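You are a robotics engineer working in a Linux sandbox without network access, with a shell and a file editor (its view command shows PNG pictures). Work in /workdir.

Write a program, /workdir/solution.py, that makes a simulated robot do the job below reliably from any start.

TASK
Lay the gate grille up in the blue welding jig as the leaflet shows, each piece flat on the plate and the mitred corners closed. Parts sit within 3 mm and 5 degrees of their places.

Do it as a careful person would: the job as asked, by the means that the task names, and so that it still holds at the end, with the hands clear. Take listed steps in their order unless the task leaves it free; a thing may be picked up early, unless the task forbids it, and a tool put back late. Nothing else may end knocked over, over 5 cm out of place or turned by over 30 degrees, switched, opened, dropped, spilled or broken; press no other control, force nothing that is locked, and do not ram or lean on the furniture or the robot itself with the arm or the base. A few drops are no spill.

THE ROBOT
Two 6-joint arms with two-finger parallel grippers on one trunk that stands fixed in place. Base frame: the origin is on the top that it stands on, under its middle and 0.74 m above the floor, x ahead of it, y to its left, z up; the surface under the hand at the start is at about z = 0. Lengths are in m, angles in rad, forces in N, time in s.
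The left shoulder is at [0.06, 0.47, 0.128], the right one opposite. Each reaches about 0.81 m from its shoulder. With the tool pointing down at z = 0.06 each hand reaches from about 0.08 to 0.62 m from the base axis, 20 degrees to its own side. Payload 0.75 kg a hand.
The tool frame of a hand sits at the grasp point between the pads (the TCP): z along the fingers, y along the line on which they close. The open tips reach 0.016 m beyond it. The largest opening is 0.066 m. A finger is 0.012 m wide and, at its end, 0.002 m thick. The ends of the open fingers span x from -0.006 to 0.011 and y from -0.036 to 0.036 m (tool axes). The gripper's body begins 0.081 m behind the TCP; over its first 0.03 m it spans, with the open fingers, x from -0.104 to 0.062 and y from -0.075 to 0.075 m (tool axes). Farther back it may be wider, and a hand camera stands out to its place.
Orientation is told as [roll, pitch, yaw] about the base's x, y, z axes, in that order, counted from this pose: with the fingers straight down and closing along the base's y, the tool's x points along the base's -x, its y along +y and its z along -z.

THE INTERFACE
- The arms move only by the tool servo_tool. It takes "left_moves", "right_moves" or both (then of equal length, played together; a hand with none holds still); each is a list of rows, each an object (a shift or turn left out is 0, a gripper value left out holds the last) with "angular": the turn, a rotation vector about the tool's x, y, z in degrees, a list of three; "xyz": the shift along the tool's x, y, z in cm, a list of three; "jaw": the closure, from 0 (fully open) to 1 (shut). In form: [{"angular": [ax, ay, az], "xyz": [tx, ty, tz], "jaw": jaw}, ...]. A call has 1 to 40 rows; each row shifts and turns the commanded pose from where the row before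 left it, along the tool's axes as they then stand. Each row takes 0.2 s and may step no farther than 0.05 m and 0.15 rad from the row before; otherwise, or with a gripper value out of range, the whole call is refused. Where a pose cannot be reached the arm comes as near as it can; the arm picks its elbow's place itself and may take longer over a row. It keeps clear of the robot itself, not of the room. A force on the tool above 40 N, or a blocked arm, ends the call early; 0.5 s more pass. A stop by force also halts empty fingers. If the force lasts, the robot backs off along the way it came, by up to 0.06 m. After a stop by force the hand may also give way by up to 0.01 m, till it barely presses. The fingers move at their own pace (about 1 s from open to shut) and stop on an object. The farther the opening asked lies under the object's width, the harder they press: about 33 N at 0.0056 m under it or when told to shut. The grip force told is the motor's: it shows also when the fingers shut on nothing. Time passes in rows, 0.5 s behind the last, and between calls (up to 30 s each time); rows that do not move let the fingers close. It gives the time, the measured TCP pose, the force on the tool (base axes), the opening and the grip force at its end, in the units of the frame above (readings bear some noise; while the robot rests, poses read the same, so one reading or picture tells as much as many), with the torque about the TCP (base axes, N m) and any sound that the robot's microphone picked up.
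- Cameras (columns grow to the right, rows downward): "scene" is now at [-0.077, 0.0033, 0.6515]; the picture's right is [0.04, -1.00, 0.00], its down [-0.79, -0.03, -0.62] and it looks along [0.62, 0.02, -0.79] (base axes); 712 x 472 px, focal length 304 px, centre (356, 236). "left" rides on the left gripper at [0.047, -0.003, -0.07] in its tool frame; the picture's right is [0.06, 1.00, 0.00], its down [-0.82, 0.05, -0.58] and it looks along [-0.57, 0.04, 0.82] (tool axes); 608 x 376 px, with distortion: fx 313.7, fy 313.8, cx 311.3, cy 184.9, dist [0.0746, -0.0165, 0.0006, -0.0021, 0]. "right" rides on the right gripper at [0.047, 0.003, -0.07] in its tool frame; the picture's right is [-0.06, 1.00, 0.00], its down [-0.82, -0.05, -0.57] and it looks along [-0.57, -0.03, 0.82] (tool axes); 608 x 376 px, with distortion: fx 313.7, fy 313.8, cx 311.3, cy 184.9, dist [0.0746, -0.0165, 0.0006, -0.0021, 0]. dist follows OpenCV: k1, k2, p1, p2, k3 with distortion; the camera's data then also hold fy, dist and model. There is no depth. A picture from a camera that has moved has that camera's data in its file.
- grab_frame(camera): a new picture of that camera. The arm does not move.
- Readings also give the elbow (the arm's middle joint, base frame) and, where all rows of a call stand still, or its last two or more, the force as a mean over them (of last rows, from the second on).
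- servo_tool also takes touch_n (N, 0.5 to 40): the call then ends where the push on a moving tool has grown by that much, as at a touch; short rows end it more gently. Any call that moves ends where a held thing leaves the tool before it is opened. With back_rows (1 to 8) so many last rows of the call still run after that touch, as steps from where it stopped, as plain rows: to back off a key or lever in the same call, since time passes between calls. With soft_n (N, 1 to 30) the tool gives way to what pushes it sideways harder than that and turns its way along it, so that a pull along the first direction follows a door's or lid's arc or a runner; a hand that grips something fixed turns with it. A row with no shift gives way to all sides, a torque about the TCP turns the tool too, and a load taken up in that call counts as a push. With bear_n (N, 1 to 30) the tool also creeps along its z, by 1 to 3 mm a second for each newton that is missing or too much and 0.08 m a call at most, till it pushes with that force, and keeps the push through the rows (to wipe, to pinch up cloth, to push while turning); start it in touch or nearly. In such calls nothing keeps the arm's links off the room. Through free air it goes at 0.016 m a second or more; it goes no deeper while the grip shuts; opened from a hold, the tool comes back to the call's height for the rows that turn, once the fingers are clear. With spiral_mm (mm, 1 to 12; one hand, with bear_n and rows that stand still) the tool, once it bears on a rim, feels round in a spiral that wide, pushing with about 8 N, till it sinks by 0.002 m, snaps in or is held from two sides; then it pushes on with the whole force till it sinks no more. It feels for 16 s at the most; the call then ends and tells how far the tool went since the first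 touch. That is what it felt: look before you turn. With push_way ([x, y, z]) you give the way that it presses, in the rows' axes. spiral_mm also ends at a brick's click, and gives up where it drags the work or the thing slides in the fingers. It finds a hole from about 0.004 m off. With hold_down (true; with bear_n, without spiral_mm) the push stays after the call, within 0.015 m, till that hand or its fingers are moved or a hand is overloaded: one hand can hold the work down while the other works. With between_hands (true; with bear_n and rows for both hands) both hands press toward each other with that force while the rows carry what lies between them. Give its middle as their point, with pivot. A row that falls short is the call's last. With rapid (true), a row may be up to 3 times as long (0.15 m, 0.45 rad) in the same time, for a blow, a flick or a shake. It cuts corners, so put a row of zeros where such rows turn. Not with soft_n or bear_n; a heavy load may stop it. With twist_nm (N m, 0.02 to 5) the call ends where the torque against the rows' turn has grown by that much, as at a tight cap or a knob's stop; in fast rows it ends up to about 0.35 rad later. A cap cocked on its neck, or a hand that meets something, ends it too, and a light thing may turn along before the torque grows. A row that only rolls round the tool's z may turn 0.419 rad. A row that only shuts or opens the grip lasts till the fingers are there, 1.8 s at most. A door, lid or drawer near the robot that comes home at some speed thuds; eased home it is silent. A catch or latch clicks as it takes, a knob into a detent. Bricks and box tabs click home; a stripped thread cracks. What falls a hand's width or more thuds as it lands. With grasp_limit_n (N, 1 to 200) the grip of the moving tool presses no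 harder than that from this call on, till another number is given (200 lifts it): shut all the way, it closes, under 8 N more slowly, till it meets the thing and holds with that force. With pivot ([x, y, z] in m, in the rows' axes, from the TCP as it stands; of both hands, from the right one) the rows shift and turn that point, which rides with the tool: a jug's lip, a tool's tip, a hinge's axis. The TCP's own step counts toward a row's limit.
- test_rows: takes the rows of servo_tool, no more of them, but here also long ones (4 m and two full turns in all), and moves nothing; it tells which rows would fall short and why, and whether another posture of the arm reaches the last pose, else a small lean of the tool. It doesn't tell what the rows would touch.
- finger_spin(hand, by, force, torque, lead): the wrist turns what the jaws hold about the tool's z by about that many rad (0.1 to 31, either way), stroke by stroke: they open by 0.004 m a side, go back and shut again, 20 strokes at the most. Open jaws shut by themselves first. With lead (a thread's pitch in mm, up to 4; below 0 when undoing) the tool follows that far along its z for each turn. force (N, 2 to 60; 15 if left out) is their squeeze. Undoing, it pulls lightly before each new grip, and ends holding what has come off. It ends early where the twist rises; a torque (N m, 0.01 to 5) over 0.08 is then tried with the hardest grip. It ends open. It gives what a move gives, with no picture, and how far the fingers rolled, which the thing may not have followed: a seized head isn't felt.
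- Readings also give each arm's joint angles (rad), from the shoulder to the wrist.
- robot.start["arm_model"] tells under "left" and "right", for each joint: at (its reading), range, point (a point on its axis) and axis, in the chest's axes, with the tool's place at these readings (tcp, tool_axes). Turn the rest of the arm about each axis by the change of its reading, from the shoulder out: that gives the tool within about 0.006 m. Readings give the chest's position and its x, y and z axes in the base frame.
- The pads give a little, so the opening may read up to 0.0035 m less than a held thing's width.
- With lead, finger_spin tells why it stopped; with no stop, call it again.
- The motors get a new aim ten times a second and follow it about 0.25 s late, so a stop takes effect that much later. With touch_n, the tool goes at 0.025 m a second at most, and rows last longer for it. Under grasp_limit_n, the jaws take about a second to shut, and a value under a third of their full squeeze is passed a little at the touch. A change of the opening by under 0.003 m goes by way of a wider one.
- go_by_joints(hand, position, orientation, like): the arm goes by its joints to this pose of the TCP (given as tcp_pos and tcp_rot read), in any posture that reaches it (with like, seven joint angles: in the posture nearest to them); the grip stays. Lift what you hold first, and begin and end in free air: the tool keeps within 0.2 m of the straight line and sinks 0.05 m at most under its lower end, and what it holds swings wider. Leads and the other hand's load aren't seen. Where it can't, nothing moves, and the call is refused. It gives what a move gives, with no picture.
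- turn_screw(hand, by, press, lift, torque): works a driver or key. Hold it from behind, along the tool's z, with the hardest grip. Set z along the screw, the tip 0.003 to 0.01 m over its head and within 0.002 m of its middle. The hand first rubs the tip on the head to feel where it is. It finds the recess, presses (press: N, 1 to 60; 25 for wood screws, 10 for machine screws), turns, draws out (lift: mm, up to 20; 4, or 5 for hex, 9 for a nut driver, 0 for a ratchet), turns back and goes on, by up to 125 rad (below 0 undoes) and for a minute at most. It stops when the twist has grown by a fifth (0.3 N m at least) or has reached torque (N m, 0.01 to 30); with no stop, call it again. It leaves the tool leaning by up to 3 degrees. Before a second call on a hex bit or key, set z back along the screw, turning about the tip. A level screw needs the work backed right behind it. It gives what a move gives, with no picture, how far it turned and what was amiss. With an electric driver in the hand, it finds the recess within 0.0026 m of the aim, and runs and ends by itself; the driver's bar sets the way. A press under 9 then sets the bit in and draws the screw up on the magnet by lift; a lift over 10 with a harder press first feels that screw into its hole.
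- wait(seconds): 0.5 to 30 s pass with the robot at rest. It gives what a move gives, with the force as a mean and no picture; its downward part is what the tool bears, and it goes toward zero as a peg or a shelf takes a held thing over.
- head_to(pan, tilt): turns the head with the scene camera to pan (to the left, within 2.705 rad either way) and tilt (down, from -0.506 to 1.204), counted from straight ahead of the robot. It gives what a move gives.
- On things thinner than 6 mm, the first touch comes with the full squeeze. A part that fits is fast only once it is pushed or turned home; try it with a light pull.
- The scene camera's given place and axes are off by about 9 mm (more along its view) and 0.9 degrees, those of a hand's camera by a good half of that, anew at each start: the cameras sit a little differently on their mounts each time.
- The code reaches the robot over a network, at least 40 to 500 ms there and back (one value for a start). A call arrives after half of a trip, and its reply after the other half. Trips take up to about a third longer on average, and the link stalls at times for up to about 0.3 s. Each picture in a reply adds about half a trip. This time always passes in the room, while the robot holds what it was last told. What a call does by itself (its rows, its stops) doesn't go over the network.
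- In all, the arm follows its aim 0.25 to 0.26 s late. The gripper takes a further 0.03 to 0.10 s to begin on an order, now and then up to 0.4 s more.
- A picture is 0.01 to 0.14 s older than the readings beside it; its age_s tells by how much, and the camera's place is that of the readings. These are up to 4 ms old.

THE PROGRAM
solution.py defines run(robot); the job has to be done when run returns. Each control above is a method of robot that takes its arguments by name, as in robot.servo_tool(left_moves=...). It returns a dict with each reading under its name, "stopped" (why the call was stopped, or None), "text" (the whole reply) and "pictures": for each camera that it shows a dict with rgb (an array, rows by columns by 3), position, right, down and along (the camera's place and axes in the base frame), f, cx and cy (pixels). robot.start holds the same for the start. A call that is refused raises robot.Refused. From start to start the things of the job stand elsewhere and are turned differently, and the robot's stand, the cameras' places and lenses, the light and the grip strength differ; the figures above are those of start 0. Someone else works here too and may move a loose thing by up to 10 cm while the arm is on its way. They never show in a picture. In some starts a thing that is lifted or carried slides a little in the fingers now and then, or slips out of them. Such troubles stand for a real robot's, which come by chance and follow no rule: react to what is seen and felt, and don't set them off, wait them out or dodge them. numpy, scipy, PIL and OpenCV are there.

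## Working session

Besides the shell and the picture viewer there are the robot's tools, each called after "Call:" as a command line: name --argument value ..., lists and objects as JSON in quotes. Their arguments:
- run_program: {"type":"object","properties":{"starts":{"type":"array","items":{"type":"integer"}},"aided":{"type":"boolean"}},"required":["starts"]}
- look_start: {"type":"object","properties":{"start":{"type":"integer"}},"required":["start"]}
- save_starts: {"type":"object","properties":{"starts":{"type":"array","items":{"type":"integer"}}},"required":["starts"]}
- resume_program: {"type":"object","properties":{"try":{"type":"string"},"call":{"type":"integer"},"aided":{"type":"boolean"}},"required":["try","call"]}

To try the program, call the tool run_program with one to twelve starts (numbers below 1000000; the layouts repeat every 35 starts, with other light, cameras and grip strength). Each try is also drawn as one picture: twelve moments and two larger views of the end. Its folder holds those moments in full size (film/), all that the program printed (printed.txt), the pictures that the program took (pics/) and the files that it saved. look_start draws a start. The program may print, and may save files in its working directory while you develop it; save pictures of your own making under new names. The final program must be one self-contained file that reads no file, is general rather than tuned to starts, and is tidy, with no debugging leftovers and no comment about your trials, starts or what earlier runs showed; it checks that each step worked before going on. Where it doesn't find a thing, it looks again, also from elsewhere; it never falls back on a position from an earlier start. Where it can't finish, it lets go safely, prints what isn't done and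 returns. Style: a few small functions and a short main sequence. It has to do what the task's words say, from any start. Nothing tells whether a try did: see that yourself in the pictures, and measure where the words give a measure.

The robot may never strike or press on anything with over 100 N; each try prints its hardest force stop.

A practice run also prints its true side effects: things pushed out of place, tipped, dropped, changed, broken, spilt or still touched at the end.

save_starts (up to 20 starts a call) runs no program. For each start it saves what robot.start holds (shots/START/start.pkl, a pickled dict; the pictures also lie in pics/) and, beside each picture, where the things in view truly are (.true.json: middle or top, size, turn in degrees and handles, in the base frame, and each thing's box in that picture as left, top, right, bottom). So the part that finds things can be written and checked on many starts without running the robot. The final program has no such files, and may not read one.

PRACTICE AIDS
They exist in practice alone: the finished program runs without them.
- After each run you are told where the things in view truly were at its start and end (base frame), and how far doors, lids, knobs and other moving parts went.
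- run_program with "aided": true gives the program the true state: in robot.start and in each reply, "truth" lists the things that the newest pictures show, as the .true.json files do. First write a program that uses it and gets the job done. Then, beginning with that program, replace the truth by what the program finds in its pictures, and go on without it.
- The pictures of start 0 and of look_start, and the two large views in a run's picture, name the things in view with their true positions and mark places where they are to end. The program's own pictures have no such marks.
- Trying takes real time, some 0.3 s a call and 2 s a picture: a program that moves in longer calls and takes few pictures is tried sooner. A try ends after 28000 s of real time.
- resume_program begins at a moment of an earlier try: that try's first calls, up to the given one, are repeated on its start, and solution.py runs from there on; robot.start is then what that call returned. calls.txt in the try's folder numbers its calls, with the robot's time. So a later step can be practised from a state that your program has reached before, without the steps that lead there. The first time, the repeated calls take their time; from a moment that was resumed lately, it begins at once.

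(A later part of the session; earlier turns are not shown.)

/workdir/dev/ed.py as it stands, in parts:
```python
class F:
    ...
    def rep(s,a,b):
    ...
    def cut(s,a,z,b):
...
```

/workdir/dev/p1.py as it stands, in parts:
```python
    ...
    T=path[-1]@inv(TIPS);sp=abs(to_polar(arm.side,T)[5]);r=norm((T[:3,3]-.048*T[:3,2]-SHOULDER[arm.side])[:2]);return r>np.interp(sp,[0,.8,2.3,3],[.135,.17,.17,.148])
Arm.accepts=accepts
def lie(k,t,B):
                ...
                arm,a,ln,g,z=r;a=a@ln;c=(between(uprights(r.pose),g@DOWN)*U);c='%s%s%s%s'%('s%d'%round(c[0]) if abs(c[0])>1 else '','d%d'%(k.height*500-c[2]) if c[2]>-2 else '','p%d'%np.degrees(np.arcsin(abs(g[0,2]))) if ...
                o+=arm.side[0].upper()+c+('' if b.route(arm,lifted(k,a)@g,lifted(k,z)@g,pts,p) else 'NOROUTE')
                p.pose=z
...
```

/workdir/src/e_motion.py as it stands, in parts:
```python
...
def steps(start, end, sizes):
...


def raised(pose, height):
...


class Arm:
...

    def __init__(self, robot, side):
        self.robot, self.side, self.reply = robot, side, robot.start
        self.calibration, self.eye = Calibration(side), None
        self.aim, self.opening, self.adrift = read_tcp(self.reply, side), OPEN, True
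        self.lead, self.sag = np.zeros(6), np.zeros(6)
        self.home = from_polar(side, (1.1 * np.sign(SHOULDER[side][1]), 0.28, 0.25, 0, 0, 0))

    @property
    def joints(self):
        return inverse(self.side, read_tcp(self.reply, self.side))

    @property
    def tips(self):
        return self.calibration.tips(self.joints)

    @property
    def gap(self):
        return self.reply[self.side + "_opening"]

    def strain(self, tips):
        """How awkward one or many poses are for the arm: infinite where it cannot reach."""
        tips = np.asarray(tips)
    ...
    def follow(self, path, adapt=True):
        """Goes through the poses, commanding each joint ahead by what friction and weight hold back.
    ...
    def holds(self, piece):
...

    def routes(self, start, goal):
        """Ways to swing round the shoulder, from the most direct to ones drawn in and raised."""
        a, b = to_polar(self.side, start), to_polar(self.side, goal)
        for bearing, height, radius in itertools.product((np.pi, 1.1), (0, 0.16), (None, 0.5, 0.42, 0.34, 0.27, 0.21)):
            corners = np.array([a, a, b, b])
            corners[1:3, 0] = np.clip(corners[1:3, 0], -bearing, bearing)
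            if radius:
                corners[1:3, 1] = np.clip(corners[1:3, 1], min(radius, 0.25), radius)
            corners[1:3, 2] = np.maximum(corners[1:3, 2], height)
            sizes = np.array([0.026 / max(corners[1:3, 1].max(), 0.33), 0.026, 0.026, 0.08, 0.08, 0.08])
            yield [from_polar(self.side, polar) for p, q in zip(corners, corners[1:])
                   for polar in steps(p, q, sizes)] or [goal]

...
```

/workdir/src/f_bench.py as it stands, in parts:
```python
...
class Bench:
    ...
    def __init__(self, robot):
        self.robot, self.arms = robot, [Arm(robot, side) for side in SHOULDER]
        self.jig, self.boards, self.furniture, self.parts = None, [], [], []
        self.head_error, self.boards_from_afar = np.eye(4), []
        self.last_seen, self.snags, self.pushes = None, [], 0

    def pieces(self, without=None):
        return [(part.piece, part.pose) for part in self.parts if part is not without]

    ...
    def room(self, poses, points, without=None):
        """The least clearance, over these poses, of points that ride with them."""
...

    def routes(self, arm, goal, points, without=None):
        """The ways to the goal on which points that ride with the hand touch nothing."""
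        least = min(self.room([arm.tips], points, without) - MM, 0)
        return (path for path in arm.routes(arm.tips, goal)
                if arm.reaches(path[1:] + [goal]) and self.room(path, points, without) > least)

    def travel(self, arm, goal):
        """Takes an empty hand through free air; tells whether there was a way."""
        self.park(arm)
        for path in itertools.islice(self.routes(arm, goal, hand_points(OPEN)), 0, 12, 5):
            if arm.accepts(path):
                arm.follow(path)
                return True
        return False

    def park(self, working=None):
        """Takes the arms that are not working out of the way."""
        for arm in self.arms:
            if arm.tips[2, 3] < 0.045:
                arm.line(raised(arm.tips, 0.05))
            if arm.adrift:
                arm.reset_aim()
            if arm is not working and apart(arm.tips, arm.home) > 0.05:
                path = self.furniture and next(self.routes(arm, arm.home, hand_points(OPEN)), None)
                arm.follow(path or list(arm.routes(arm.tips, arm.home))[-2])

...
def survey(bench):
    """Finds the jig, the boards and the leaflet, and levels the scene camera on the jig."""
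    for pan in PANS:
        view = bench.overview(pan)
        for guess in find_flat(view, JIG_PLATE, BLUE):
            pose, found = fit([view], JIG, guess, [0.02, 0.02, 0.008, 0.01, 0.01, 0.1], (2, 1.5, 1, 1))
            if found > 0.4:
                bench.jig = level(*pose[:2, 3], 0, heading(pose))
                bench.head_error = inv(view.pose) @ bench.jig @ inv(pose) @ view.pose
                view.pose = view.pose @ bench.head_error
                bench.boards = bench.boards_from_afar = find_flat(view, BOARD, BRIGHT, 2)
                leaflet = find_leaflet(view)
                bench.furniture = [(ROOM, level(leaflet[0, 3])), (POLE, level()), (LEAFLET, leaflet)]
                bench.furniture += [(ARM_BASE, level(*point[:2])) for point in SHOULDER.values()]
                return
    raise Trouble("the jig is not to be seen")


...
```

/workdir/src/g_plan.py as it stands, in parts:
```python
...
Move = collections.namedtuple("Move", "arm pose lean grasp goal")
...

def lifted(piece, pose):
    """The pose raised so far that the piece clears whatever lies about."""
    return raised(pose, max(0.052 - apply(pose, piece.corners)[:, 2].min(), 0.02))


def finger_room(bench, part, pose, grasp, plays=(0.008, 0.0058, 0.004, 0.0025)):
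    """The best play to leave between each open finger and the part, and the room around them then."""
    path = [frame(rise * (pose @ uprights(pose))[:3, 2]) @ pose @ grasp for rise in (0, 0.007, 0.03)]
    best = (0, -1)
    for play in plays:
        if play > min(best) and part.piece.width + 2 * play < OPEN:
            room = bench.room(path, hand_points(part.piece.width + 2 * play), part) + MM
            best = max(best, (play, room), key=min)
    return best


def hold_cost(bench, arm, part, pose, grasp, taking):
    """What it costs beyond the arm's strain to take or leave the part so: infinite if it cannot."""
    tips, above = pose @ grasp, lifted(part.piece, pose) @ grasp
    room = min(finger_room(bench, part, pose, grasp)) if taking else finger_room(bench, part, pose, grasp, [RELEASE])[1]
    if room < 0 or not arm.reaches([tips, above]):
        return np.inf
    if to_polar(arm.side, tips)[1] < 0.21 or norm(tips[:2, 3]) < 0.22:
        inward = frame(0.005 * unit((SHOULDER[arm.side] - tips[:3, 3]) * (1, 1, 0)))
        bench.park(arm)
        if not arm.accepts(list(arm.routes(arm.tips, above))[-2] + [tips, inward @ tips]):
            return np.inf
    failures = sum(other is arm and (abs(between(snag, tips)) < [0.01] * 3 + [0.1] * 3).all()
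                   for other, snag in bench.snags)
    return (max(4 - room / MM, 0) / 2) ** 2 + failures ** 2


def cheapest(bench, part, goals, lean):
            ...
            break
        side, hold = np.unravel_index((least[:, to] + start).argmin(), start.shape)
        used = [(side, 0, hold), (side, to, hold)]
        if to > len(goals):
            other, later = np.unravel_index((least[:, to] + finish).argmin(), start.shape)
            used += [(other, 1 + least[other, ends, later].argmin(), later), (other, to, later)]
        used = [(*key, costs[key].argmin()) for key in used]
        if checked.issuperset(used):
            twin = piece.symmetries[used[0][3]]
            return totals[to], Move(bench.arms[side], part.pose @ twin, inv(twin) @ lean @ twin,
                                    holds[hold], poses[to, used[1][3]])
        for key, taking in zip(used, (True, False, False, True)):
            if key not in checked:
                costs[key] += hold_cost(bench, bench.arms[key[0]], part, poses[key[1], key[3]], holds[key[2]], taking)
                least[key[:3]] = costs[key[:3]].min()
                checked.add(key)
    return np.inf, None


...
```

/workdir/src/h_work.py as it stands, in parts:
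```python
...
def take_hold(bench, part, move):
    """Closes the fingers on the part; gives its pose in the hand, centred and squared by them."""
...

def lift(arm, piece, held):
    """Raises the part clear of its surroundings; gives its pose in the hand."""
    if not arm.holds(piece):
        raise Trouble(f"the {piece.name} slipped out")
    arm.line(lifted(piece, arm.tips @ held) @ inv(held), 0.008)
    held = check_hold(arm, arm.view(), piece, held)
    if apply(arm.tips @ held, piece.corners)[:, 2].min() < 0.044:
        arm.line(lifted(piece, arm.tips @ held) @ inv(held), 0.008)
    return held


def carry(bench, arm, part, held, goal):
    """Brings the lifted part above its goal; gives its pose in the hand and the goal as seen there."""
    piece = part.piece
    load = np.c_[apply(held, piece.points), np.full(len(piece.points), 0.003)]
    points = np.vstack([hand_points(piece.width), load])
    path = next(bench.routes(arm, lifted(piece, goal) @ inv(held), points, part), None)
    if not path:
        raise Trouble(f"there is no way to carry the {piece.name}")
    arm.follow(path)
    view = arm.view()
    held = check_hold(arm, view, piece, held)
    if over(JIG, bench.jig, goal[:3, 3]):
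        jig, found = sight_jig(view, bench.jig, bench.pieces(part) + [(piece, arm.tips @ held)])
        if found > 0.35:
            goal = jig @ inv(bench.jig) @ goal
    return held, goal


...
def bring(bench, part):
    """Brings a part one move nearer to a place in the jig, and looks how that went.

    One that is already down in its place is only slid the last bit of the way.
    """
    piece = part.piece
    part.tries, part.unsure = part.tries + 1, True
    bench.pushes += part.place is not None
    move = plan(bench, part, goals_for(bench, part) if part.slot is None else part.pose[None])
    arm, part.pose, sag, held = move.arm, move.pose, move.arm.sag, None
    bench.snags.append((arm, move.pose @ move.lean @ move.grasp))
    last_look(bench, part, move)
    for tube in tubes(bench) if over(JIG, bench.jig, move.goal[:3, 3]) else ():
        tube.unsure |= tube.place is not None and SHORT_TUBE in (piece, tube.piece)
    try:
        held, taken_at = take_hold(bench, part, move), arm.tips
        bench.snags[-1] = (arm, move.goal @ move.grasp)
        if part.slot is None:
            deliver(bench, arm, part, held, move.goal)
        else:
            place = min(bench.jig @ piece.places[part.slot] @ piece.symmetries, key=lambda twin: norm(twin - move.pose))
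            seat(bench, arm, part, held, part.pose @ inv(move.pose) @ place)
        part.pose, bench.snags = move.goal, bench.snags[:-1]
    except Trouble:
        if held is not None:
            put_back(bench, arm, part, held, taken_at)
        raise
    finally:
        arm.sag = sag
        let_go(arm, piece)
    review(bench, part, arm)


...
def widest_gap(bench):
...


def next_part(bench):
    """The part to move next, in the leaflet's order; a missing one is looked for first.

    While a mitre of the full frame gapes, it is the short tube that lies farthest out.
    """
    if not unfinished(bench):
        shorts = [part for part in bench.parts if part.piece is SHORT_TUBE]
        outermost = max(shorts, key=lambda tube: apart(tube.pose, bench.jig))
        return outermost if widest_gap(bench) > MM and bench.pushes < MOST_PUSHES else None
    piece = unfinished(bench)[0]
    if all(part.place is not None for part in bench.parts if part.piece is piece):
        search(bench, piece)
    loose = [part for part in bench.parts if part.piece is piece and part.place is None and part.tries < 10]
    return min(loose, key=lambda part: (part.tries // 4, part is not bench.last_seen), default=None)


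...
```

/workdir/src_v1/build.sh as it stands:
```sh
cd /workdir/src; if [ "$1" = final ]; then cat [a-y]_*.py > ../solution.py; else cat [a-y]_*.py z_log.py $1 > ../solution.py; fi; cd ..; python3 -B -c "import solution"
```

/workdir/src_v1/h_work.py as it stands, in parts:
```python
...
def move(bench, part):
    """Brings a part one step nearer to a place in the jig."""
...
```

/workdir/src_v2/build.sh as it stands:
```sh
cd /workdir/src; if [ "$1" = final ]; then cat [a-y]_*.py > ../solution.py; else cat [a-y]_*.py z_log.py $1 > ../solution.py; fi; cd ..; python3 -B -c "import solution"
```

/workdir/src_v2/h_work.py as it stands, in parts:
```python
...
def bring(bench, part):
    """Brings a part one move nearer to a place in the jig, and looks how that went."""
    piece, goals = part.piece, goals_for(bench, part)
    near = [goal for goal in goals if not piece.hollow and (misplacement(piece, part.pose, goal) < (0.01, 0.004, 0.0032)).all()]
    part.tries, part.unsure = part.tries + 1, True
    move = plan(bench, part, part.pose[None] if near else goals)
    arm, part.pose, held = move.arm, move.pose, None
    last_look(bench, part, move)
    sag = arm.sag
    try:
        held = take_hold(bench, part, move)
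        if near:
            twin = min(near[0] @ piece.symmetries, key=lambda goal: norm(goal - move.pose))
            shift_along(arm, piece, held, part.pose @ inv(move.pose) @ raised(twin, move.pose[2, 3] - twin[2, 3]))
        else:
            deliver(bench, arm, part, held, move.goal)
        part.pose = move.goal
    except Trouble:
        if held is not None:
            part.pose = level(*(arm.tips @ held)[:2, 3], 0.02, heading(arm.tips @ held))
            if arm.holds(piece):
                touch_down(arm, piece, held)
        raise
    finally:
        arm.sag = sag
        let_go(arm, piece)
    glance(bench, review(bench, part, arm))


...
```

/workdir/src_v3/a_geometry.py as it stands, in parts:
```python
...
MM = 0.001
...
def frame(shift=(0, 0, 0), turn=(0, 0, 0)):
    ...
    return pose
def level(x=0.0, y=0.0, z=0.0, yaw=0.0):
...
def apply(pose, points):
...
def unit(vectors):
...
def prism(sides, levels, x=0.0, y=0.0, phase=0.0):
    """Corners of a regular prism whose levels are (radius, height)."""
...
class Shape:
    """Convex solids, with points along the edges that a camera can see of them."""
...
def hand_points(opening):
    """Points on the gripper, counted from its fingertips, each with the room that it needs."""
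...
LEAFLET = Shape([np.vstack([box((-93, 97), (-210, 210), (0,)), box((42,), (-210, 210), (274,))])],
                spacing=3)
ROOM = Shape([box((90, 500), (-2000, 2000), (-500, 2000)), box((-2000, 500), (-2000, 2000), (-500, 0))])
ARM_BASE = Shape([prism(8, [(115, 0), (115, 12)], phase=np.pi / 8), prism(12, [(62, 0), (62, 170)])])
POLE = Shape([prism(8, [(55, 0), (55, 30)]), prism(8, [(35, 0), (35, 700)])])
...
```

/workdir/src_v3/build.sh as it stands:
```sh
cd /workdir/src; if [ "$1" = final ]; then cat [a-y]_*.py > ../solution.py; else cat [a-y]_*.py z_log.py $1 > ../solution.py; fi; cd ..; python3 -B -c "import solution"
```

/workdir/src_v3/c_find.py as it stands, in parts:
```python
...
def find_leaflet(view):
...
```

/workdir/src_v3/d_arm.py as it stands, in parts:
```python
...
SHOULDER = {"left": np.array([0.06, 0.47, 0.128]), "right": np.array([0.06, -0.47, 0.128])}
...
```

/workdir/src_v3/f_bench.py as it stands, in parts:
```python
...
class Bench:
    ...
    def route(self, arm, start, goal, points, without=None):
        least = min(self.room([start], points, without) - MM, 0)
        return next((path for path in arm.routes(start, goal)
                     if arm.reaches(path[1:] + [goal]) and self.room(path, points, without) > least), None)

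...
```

```bash
cd /workdir/dev && python3 - <<'E'
from ed import F
F('a_geometry.py').rep('ARM_BASE = Shape([prism(8, [(115, 0), (115, 12)], phase=np.pi / 8), prism(12, [(62, 0), (62, 170)])])','ARM_BASE = Shape([prism(8, [(115, 0), (115, 45), (62, 90)], phase=np.pi / 8), prism(12, [(62, 0), (62, 170)])])')
F('e_motion.py').rep('''    @property
    def gap(self):''','''    @property
    def base(self):
        return level(*SHOULDER[self.side][:2] + self.calibration.errors[6:8])

    @property
    def gap(self):''')
f=F('f_bench.py')
f.rep('self.jig, self.boards, self.furniture, self.parts = None, [], [], []','self.jig, self.leaflet, self.boards, self.parts = None, None, [], []')
f.rep('''    def pieces(self, without=None):''','''    @property
    def furniture(self):
        bases = [arm.base for arm in self.arms]
        return [(ROOM, level(self.leaflet[0, 3])), (POLE, sum(bases) / 2 @ level(-SHOULDER["left"][0])),
                (LEAFLET, self.leaflet)] + [(ARM_BASE, base) for base in bases]

    def pieces(self, without=None):''')
f.rep('path = self.furniture and next(','path = self.jig is not None and next(')
f.cut('                leaflet = find_leaflet(view)','                return\n','                bench.leaflet = find_leaflet(view)\n')
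F('g_plan.py').rep('+ failures ** 2','+ 2 * failures ** 2')
h=F('h_work.py')
h.rep('''def lift(arm, piece, held):''','''def draw_out(arm, piece, held):
    """Slides a part away from the foot of the arm, where it would catch on the way up."""
    nearest = min((apply(arm.tips @ held, piece.points) - arm.base[:3, 3]) * (1, 1, 0), key=norm)
    if norm(nearest) < 0.118:
        start = raised(arm.tips, 0.005)
        arm.follow([start] + [frame(shift) @ start for shift in steps(0, 0.125 * unit(nearest) - nearest, 0.005)], False)


def lift(arm, piece, held):''')
h.rep('''        held, taken_at = take_hold(bench, part, move), arm.tips
''','''        held = take_hold(bench, part, move)
        draw_out(arm, piece, held)
        taken_at = arm.tips
''').rep('arm, part.pose, sag, held = move.arm, move.pose, move.arm.sag, None','arm, part.pose, sag, taken_at = move.arm, move.pose, move.arm.sag, None').rep('        if held is not None:','        if taken_at is not None:').rep('part.tries < 10','part.tries < 14')
E
sed -i 's/    b.furniture=.*/    b.leaflet=LF/; s/b.route(arm,lifted(k,a)@g,lifted(k,z)@g,pts,p)/route(b,arm,lifted(k,a)@g,lifted(k,z)@g,pts,p)/; s/^def lie/def route(b,arm,s,g,pts,p):\n    old=Arm.tips;Arm.tips=s;r=next(b.routes(arm,g,pts,p),None);Arm.tips=old;return r\ndef lie/' p1.py
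(OMP_NUM_THREADS=1 python3 p1.py $(seq 0 17) > /tmp/p1a.txt 2>&1 & OMP_NUM_THREADS=1 python3 p1.py $(seq 18 34) > /tmp/p1b.txt 2>&1; wait); cat /tmp/p1a.txt /tmp/p1b.txt
```

```text
Traceback (most recent call last):
  File "/workdir/dev/p1.py", line 40, in <module>
    try: r=plan(b,p,G)
           ~~~~^^^^^^^
  File "/workdir/src/g_plan.py", line 119, in plan
    cost, move = cheapest(bench, part, goals, frame(turn=(roll, 0, 0)))
                 ~~~~~~~~^^^^^^^^^^^^^^^^^^^^^^^^^^^^^^^^^^^^^^^^^^^^^^
  File "/workdir/src/g_plan.py", line 108, in cheapest
    costs[key] += hold_cost(bench, bench.arms[key[0]], part, poses[key[1], key[3]], holds[key[2]], taking)
                  ~~~~~~~~~^^^^^^^^^^^^^^^^^^^^^^^^^^^^^^^^^^^^^^^^^^^^^^^^^^^^^^^^^^^^^^^^^^^^^^^^^^^^^^^
  File "/workdir/src/g_plan.py", line 67, in hold_cost
    bench.park(arm)
    ~~~~~~~~~~^^^^^
  File "/workdir/src/f_bench.py", line 71, in park
    arm.reset_aim()
    ~~~~~~~~~~~~~^^
  File "/workdir/src/e_motion.py", line 95, in reset_aim
    with contextlib.suppress(self.robot.Refused):
                             ^^^^^^^^^^^^^^^^^^
AttributeError: 'Fake' object has no attribute 'Refused'
Traceback (most recent call last):
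  File "/workdir/dev/p1.py", line 40, in <module>
    try: r=plan(b,p,G)
           ~~~~^^^^^^^
  File "/workdir/src/g_plan.py", line 119, in plan
    cost, move = cheapest(bench, part, goals, frame(turn=(roll, 0, 0)))
                 ~~~~~~~~^^^^^^^^^^^^^^^^^^^^^^^^^^^^^^^^^^^^^^^^^^^^^^
  File "/workdir/src/g_plan.py", line 108, in cheapest
    costs[key] += hold_cost(bench, bench.arms[key[0]], part, poses[key[1], key[3]], holds[key[2]], taking)
                  ~~~~~~~~~^^^^^^^^^^^^^^^^^^^^^^^^^^^^^^^^^^^^^^^^^^^^^^^^^^^^^^^^^^^^^^^^^^^^^^^^^^^^^^^
  File "/workdir/src/g_plan.py", line 67, in hold_cost
    bench.park(arm)
    ~~~~~~~~~~^^^^^
  File "/workdir/src/f_bench.py", line 71, in park
    arm.reset_aim()
    ~~~~~~~~~~~~~^^
  File "/workdir/src/e_motion.py", line 95, in reset_aim
    with contextlib.suppress(self.robot.Refused):
                             ^^^^^^^^^^^^^^^^^^
AttributeError: 'Fake' object has no attribute 'Refused'
```

```bash
cd /workdir/dev && sed -i 's/^Arm.accepts=accepts/Arm.accepts=accepts;Bench.park=lambda *a:None/' p1.py
(OMP_NUM_THREADS=1 python3 p1.py $(seq 0 17) > /tmp/p1a.txt 2>&1 & OMP_NUM_THREADS=1 python3 p1.py $(seq 18 34) > /tmp/p1b.txt 2>&1; wait); cat /tmp/p1a.txt /tmp/p1b.txt | sed 's/ b:[LR]d8//g' | cut -c1-120
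```

```text
0 6s r:Rp11 r:Rp22 b:Rd5p11 l:Ls16p11 l:Ls-16p11 s:Ld8 s:LRd8
1 18s r:Rp11 r:RL d:Lp11 d:Rd8p22 b:RL b:RL l:Ls-50Ls-16p11 l:Ls16p11 s:Ld8p11 s:Ls-33p22Ld8
2 8s r:Rp22 r:Lp22 d:Rp22ROLL0.3 b:RL l:Ls16p11 l:Ls-16p11 s:Ld8 s:Ld8
3 18s d:Rp11 b:Rd5ROLL0.5 l:Ls16p11 l:LRs16p11 s:Ld8 s:LRd8
4 6s r:Rp11 r:Rp22 b:Rd5p11 l:Ls-16p11 l:Ls-16p11 s:Ld8 s:LRd8
5 7s r:Rp11 r:Rp22 b:Rd5p11 l:Ls-16p11 l:Ls-16p11 s:Ld8 s:LRd8
6 10s r:Rp22 r:RL r:RL d:Lp11 d:RL b:RL b:Rs-16L l:Ls-16p11 l:Ls16p11 s:Ld8 s:Ld8
7 10s r:RL r:RL d:Rp22 d:Rd8p22 b:Rs-16p22L b:RL l:Ls-16p11 l:Ls16p11 s:Ld8 s:Ld8
8 6s d:Rp11 d:Rd8p22 l:Ls-16p11 l:Ls16p11 s:Ld8 s:Ls-16Rd8
9 7s r:Rp11 l:Ls16p11 l:Ls16p11 s:Ld8 s:Ld8~Ld8
10 6s d:Rp22 l:Ls16p11 l:Ls-16p11 s:Ld8 s:LRd8
11 7s r:Rp11 l:Ls16p11 l:LRs16p11 s:Ld8 s:LRd8
12 11s r:Rp11 r:Rp22 b:Rs33L l:Ls-16p11 l:Ls-16p11 s:Ld8 s:LRd8
13 9s r:RL d:Rp11 d:Rp11 b:RL l:Ls-16p11 l:Ls-16p11 s:Ld8 s:Ld8p11
14 16s r:RL r:Rp22L d:Rp11 b:Rd5p11 b:RL l:Ls16d8p22 l:Ls-16p11 s:Ld8 s:Ld8
15 17s r:RL d:RL d:RL b:RL b:RL l:Ls-33p22Ls-16p11 l:Ls16p11 s:Ld8 s:Ld8
16 7s r:Rp11 l:Ls16p11 l:Ls-16p11 s:Ld8 s:LRd8
17 14s r:Rp11 r:Rp22 b:Rd5p11 l:Ls-16p11 l:Ls-16p11 s:Ld8ROLL0.3~Ld8 s:LRd8
18 5s r:Lp11 r:Rp22 b:Rd5p11 l:Ls-16p11 l:Ls-16p11 s:Ld8 s:LRd8
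19 10s r:Rp11 d:Rp22 d:RL b:RL b:RL l:Ls-16p11 l:Ls16p11 s:Ld8 s:Ld8
20 8s r:Rp11 l:Ld8~Ls16p11 l:Ls-16p11 s:Ld8 s:LRd8
21 6s r:Rp11 r:RL r:RL d:Rp22 d:Rd8p22 b:Ld5p11 l:Ls-16p11 l:Ls-16p11 s:Ld8 s:Ld8
22 6s r:Rp11 r:Rp22 b:Rd5p11 l:Ls-16p11 l:Rs16p11 s:Ld8 s:LRd8
23 10s r:RL r:RL d:Lp22 d:Rp22 b:RL b:RL l:Ls-16p11 l:Ls-16p11 s:Ld8 s:Ld8
24 11s r:Lp22 r:Rp22 d:Rp11 b:Rs-16p11L l:Ls-65p22NOROUTELs-16p11 l:Ls16p11 s:Ld8 s:Ld8p11
25 6s r:Rp22 b:Rd5p11 l:Ls-16p11 l:Ls-16p11 s:Ld8 s:LRd8
26 12s r:Rp22 b:Rd5p11 l:LRd8~Rs-16p11 l:Ls-16p11 s:Ld8 s:LRd8
27 9s r:Rp11 b:Rs16p11R l:Ls50Ls16p11 l:Ls16p11 s:Ld8 s:Ld8
28 19s r:RL r:Lp22 d:Rp11 d:Rd8p22 b:Rd5p11 b:RL l:Ls16p11 l:Ls-16p11 s:Ls50p11ROLL0.3Ld8 s:Ld8p22
29 7s r:Rp11 r:Rp22 d:Rp11 b:Rd5p11 l:Ls-16p11 l:Rs16p11 s:Ld8 s:Ls-33Rd8
30 12s b:Rs33p11R l:Ls16p11 l:LRs-16p11 s:Ld8 s:LRd8
32 7s l:Ls16p11 l:LRs16p11 s:Ld8p11 s:Ld8p11
33 10s r:Rp11 r:RL r:RL d:Rp22 d:Rd8p22 b:RL l:Ls-16p11 l:Ls16p11 s:Ld8 s:Ld8
34 8s r:Rp11 b:Rs16p11R l:Ls-16p11 l:Ls16p11 s:Ld8 s:LRd8
```

```bash
cd /workdir/dev && python3 - <<'E'
from ed import F
F('e_motion.py').rep('np.clip(corners[1:3, 1], min(radius, 0.25), radius)','np.clip(corners[1:3, 1], radius if radius < 0.4 else 0.25, radius)')
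f=F('f_bench.py')
f.rep('def routes(self, arm, goal, points, without=None):','def routes(self, arm, start, goal, points, without=None):').rep('self.room([arm.tips], points, without)','self.room([start], points, without)').rep('for path in arm.routes(arm.tips, goal)','for path in arm.routes(start, goal)').rep('self.routes(arm, goal, hand','self.routes(arm, arm.tips, goal, hand').rep('self.routes(arm, arm.home,','self.routes(arm, arm.tips, arm.home,')
g=F('g_plan.py')
g.rep('''def finger_room(''','''def carrying_route(bench, arm, part, held, start, goal):
    """A way for the hand to take the part from a lifted pose to above the goal, if there is one."""
    piece = part.piece
    load = np.c_[apply(held, piece.points), np.full(len(piece.points), 0.003)]
    points = np.vstack([hand_points(piece.width), load])
    return next(bench.routes(arm, start @ inv(held), lifted(piece, goal) @ inv(held), points, part), None)


def finger_room(''')
g.rep('''def lifted(piece, pose):''','''def way_out(arm, piece, pose):
    """The shift that takes a piece away from the foot of the arm, where it would catch on the way up."""
    nearest = min((apply(pose, piece.points) - arm.base[:3, 3]) * (1, 1, 0), key=norm)
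    return (0.125 * unit(nearest) - nearest) * (norm(nearest) < 0.118)


def lifted(piece, pose):''')
g.cut('''            twin = piece.symmetries[used[0][3]]''','''        for key, taking''','''            arm, twin, goal = bench.arms[side], piece.symmetries[used[0][3]], poses[to, used[1][3]]
            free = lifted(piece, frame(way_out(arm, piece, part.pose)) @ part.pose @ lean @ twin)
            if carrying_route(bench, arm, part, inv(holds[hold]), free, goal):
                return totals[to], Move(arm, part.pose @ twin, inv(twin) @ lean @ twin, holds[hold], goal)
            costs[used[1]] = np.inf
            least[used[1][:3]] = costs[used[1][:3]].min()
''')
h=F('h_work.py')
h.cut('def draw_out','def lift(','''def draw_out(arm, piece, held):
    start, shift = raised(arm.tips, 0.005), way_out(arm, piece, arm.tips @ held)
    if shift.any():
        arm.follow([start] + [frame(step) @ start for step in steps(0, shift, 0.005)], adapt=False)


''')
h.cut('''    load = np.c_[apply(held, piece.points)''','''    if not path:''','''    path = carrying_route(bench, arm, part, held, arm.tips @ held, goal)
''')
E
sed -i 's/old=Arm.tips;.*/return True/' p1.py
(OMP_NUM_THREADS=1 python3 p1.py 1 8 15 27 > /tmp/p1a.txt 2>&1 & OMP_NUM_THREADS=1 python3 p1.py 24 28 9 26 > /tmp/p1b.txt 2>&1; wait); cat /tmp/p1a.txt /tmp/p1b.txt | sed 's/ b:[LR]d8//g' | cut -c1-120; cd ..; for r in 195 210 214 215 216 217 219 234; do echo -n "$r: "; sh dev/n.sh 018_start$r 1 2000 'PLAN.*tube|review short.*place [01]' | sed -E 's/.*PLAN (\w)\w+ tube.*/P\1/; s/.*place ([01]).*jig \[(\S+) (\S+).*gap(\S+).*/\2,\3:g\4/; s/.*place ([01]).*jig \[(\S+) (\S+).*/\2,\3:g0/' | tr '\n' ' '; echo; done; for r in 210 195 216 218; do sh dev/n.sh 018_start$r 1 2000 | grep -B9 -m3 '!! servo.*held thing' | grep -E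 'PLAN|hold gap|check|!!' | cut -c1-140; done
```

```text
1 22s r:Rp11 r:RL d:Lp11 d:Rd8p22 b:RL b:RL l:Ls-50Ls-16p11 l:Ls16p11 s:Ld8p11 s:Ls-33p22Ld8
8 7s d:Rp11 d:Rd8p22 l:Ls-16p11 l:Ls16p11 s:Ld8 s:Ls-16Rd8
15 15s r:RL d:RL d:RL b:RL b:RL l:Ls-33p22Ls-16p11 l:Ls16p11 s:Ld8 s:Ld8
27 11s r:Rp11 b:Rs16p11R l:Ls50Ls16p11 l:Ls16p11 s:Ld8 s:Ld8
24 13s r:Lp22 r:Rp22 d:Rp11 b:Rs-16p11L l:Ls-65p22Ls-16p11 l:Ls16p11 s:Ld8 s:Ld8p11
28 20s r:RL r:Lp22 d:Rp11 d:Rd8p22 b:Rd5p11 b:RL l:Ls16p11 l:Ls-16p11 s:Ls50p11ROLL0.3Ld8 s:Ld8p22
9 7s r:Rp11 l:Ls16p11 l:Ls16p11 s:Ld8 s:Ld8~Ld8
26 12s r:Rp22 b:Rd5p11 l:LRd8~Rs-16p11 l:Ls-16p11 s:Ld8 s:LRd8
195: Pl Pl Pl Pl Ps 108.6,-0.7:g0.8 Ps Ps -108.4,-0.2:g0.7 108.6,-0.8:g1.0 
210: Pl Pl Ps 109.4,-1.4:g0.6 Ps Ps -108.6,-0.6:g0.6 109.5,-0.9:g0.4 
214: Pl Pl Pl Ps 108.7,-0.7:g0.8 Ps Ps Ps -108.4,-0:g1.0 108.7,-0.8:g0.7 
215: Pl Pl Pl Ps 108.3,-0.3:g1.0 Ps Ps -108.2,-1.4:g1.5 108.6,-0.1:g0.5 Ps 108,-0.3:g0.7 -108.2,-1.3:g1.1 Ps -107.8,-1.4:g0.9 108,-0.3:g0.5 Pl 109,0.2:g1.3 -109.3,-0.9:g1.1 Ps -108.2,-0.7:g0.8 109,0.2:g1.2 Ps 107.9,-0.8:g1.1 -108.3,-0.5:g1.0 
216: Pl Pl Pl Ps 109.8,-1.4:g1.9 Ps -108.2,0.8:g1.1 110.5,0.2:g1.1 110.4,0.1:g1.2 Ps 109,-0.4:g0.6 -108.3,0.9:g0.8 
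217: Pl Pl Pl Pl Pl Ps 108.9,-1.6:g1.2 Ps 109,-1.6:g1.1 -110.6,-1.9:g3.8 Ps -107.9,-1.9:g1.5 109,-1.6:g1.0 109,-1.4:g1.0 Ps 108.5,-1.5:g1.0 -108,-1.6:g0.5 
219: Pl Pl Pl Pl Ps 109.5,-0.2:g0.5 Ps Ps -108.1,-0.6:g1.2 108.7,0.2:g0.7 109.1,1.1:g0.5 Ps -108,-0.6:g1.0 109.3,-1.1:g0.5 
234: Pl Pl Pl Pl Pl Ps 108.8,0.1:g0.9 Ps Ps -107.5,-0.5:g0.9 108.9,-0.4:g0.7 
27 p44 PLAN ring right [216.4 -391.6 9.7] y30.0 t0.0 -> [326.4 -68 22 ] y59.8 t0.0 grasp [0 0 -3 0 -0 0] lean 0.0 
32 p45 hold gap 52.5 [0.5 0 1.2]
33 p46 check 0.62 [-0.1 -0 0.6 0 0.1 0 ] te [0.3 -0.3 -0.7] tilt 0
34 p46 !! servo_tool stopped in row 10 (right hand): the held thing left the tool; the commanded pose is now the measured one []
91 p76 PLAN ring right [270.7 -325.7 24.3] y60.0 t0.0 -> [381.9 74.8 22 ] y29.8 t0.0 grasp [0 0 -3 0 -23 0] lean 0.0 
96 p77 hold gap 52.5 [-0.2 0 0.6]
97 p78 check 0.48 [1.3 0.1 0.1 -0.1 -0.8 -0 ] te [0.2 -0.2 0.5] tilt 0
98 p78 !! servo_tool stopped in row 9 (right hand): the held thing left the tool; the commanded pose is now the measured one []
177 p115 PLAN bar right [181.3 -259.1 7.7] y103.9 t0.0 -> [354.2 39.1 20 ] y-0.2 t0.0 grasp [0 0 3 0 -11 0] lean 0.0 
182 p116 hold gap 15.0 [-0 0 0.6]
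183 p116 !! servo_tool stopped in row 8 (right hand): the held thing left the tool; the commanded pose is now the measured one []
113 p79 PLAN diamond right [387.9 -430.4 23.5] y35.9 t0.0 -> [312.7 -37.7 22 ] y44.4 t0.0 grasp [0 0 -3 0 -0 0] lean 0.0 
118 p80 hold gap 37.1 [-0.1 0 1.7]
119 p80 !! servo_tool stopped in row 6 (right hand): the held thing left the tool; the commanded pose is now the measured one []
83 p69 PLAN ring right [400.6 -176.7 26.2] y45.0 t0.0 -> [180 -10 10] y75.2 t0.0 grasp [0 0 -3 0 -0 0] lean 0.0 
88 p70 hold gap 52.9 [-0.4 0 -0 ]
89 p70 !! servo_tool stopped in row 6 (right hand): the held thing left the tool; the commanded pose is now the measured one []
203 p121 PLAN bar right [330.8 -521 16.4] y-72.5 t9.3 -> [289.3 -20.7 20 ] y-1.0 t0.0 grasp [0 0 -1 0 -0 0] lean 0.0 
208 p122 hold gap 15.2 [-0.5 0 0.7]
209 p123 check 0.58 same te [-1.7 -0.9 0.9] tilt 9
210 p123 !! servo_tool stopped in row 21 (right hand): the held thing left the tool; the commanded pose is now the measured one []
227 p135 PLAN bar right [269.8 -209.1 7.4] y1.7 t0.0 -> [289.3 -20.7 20 ] y179.0 t0.0 grasp [0 0 3 0 -0 0] lean 0.3 
232 p136 hold gap 15.4 [-1.4 0 -3.4]
233 p137 check 0.33 same te [0.5 1.1 -0.7] tilt 96
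234 p137 !! servo_tool stopped in row 1 (right hand): the held thing left the tool; the commanded pose is now the measured one []
```

```bash
cd /workdir/dev && python3 - <<'E'
from ed import F
F('h_work.py').rep('widest_gap(bench) > MM and','widest_gap(bench) > 0.0012 and')
E
cd .. && sh src/build.sh && cp -r src src_v4
```

```text
(no output)
```

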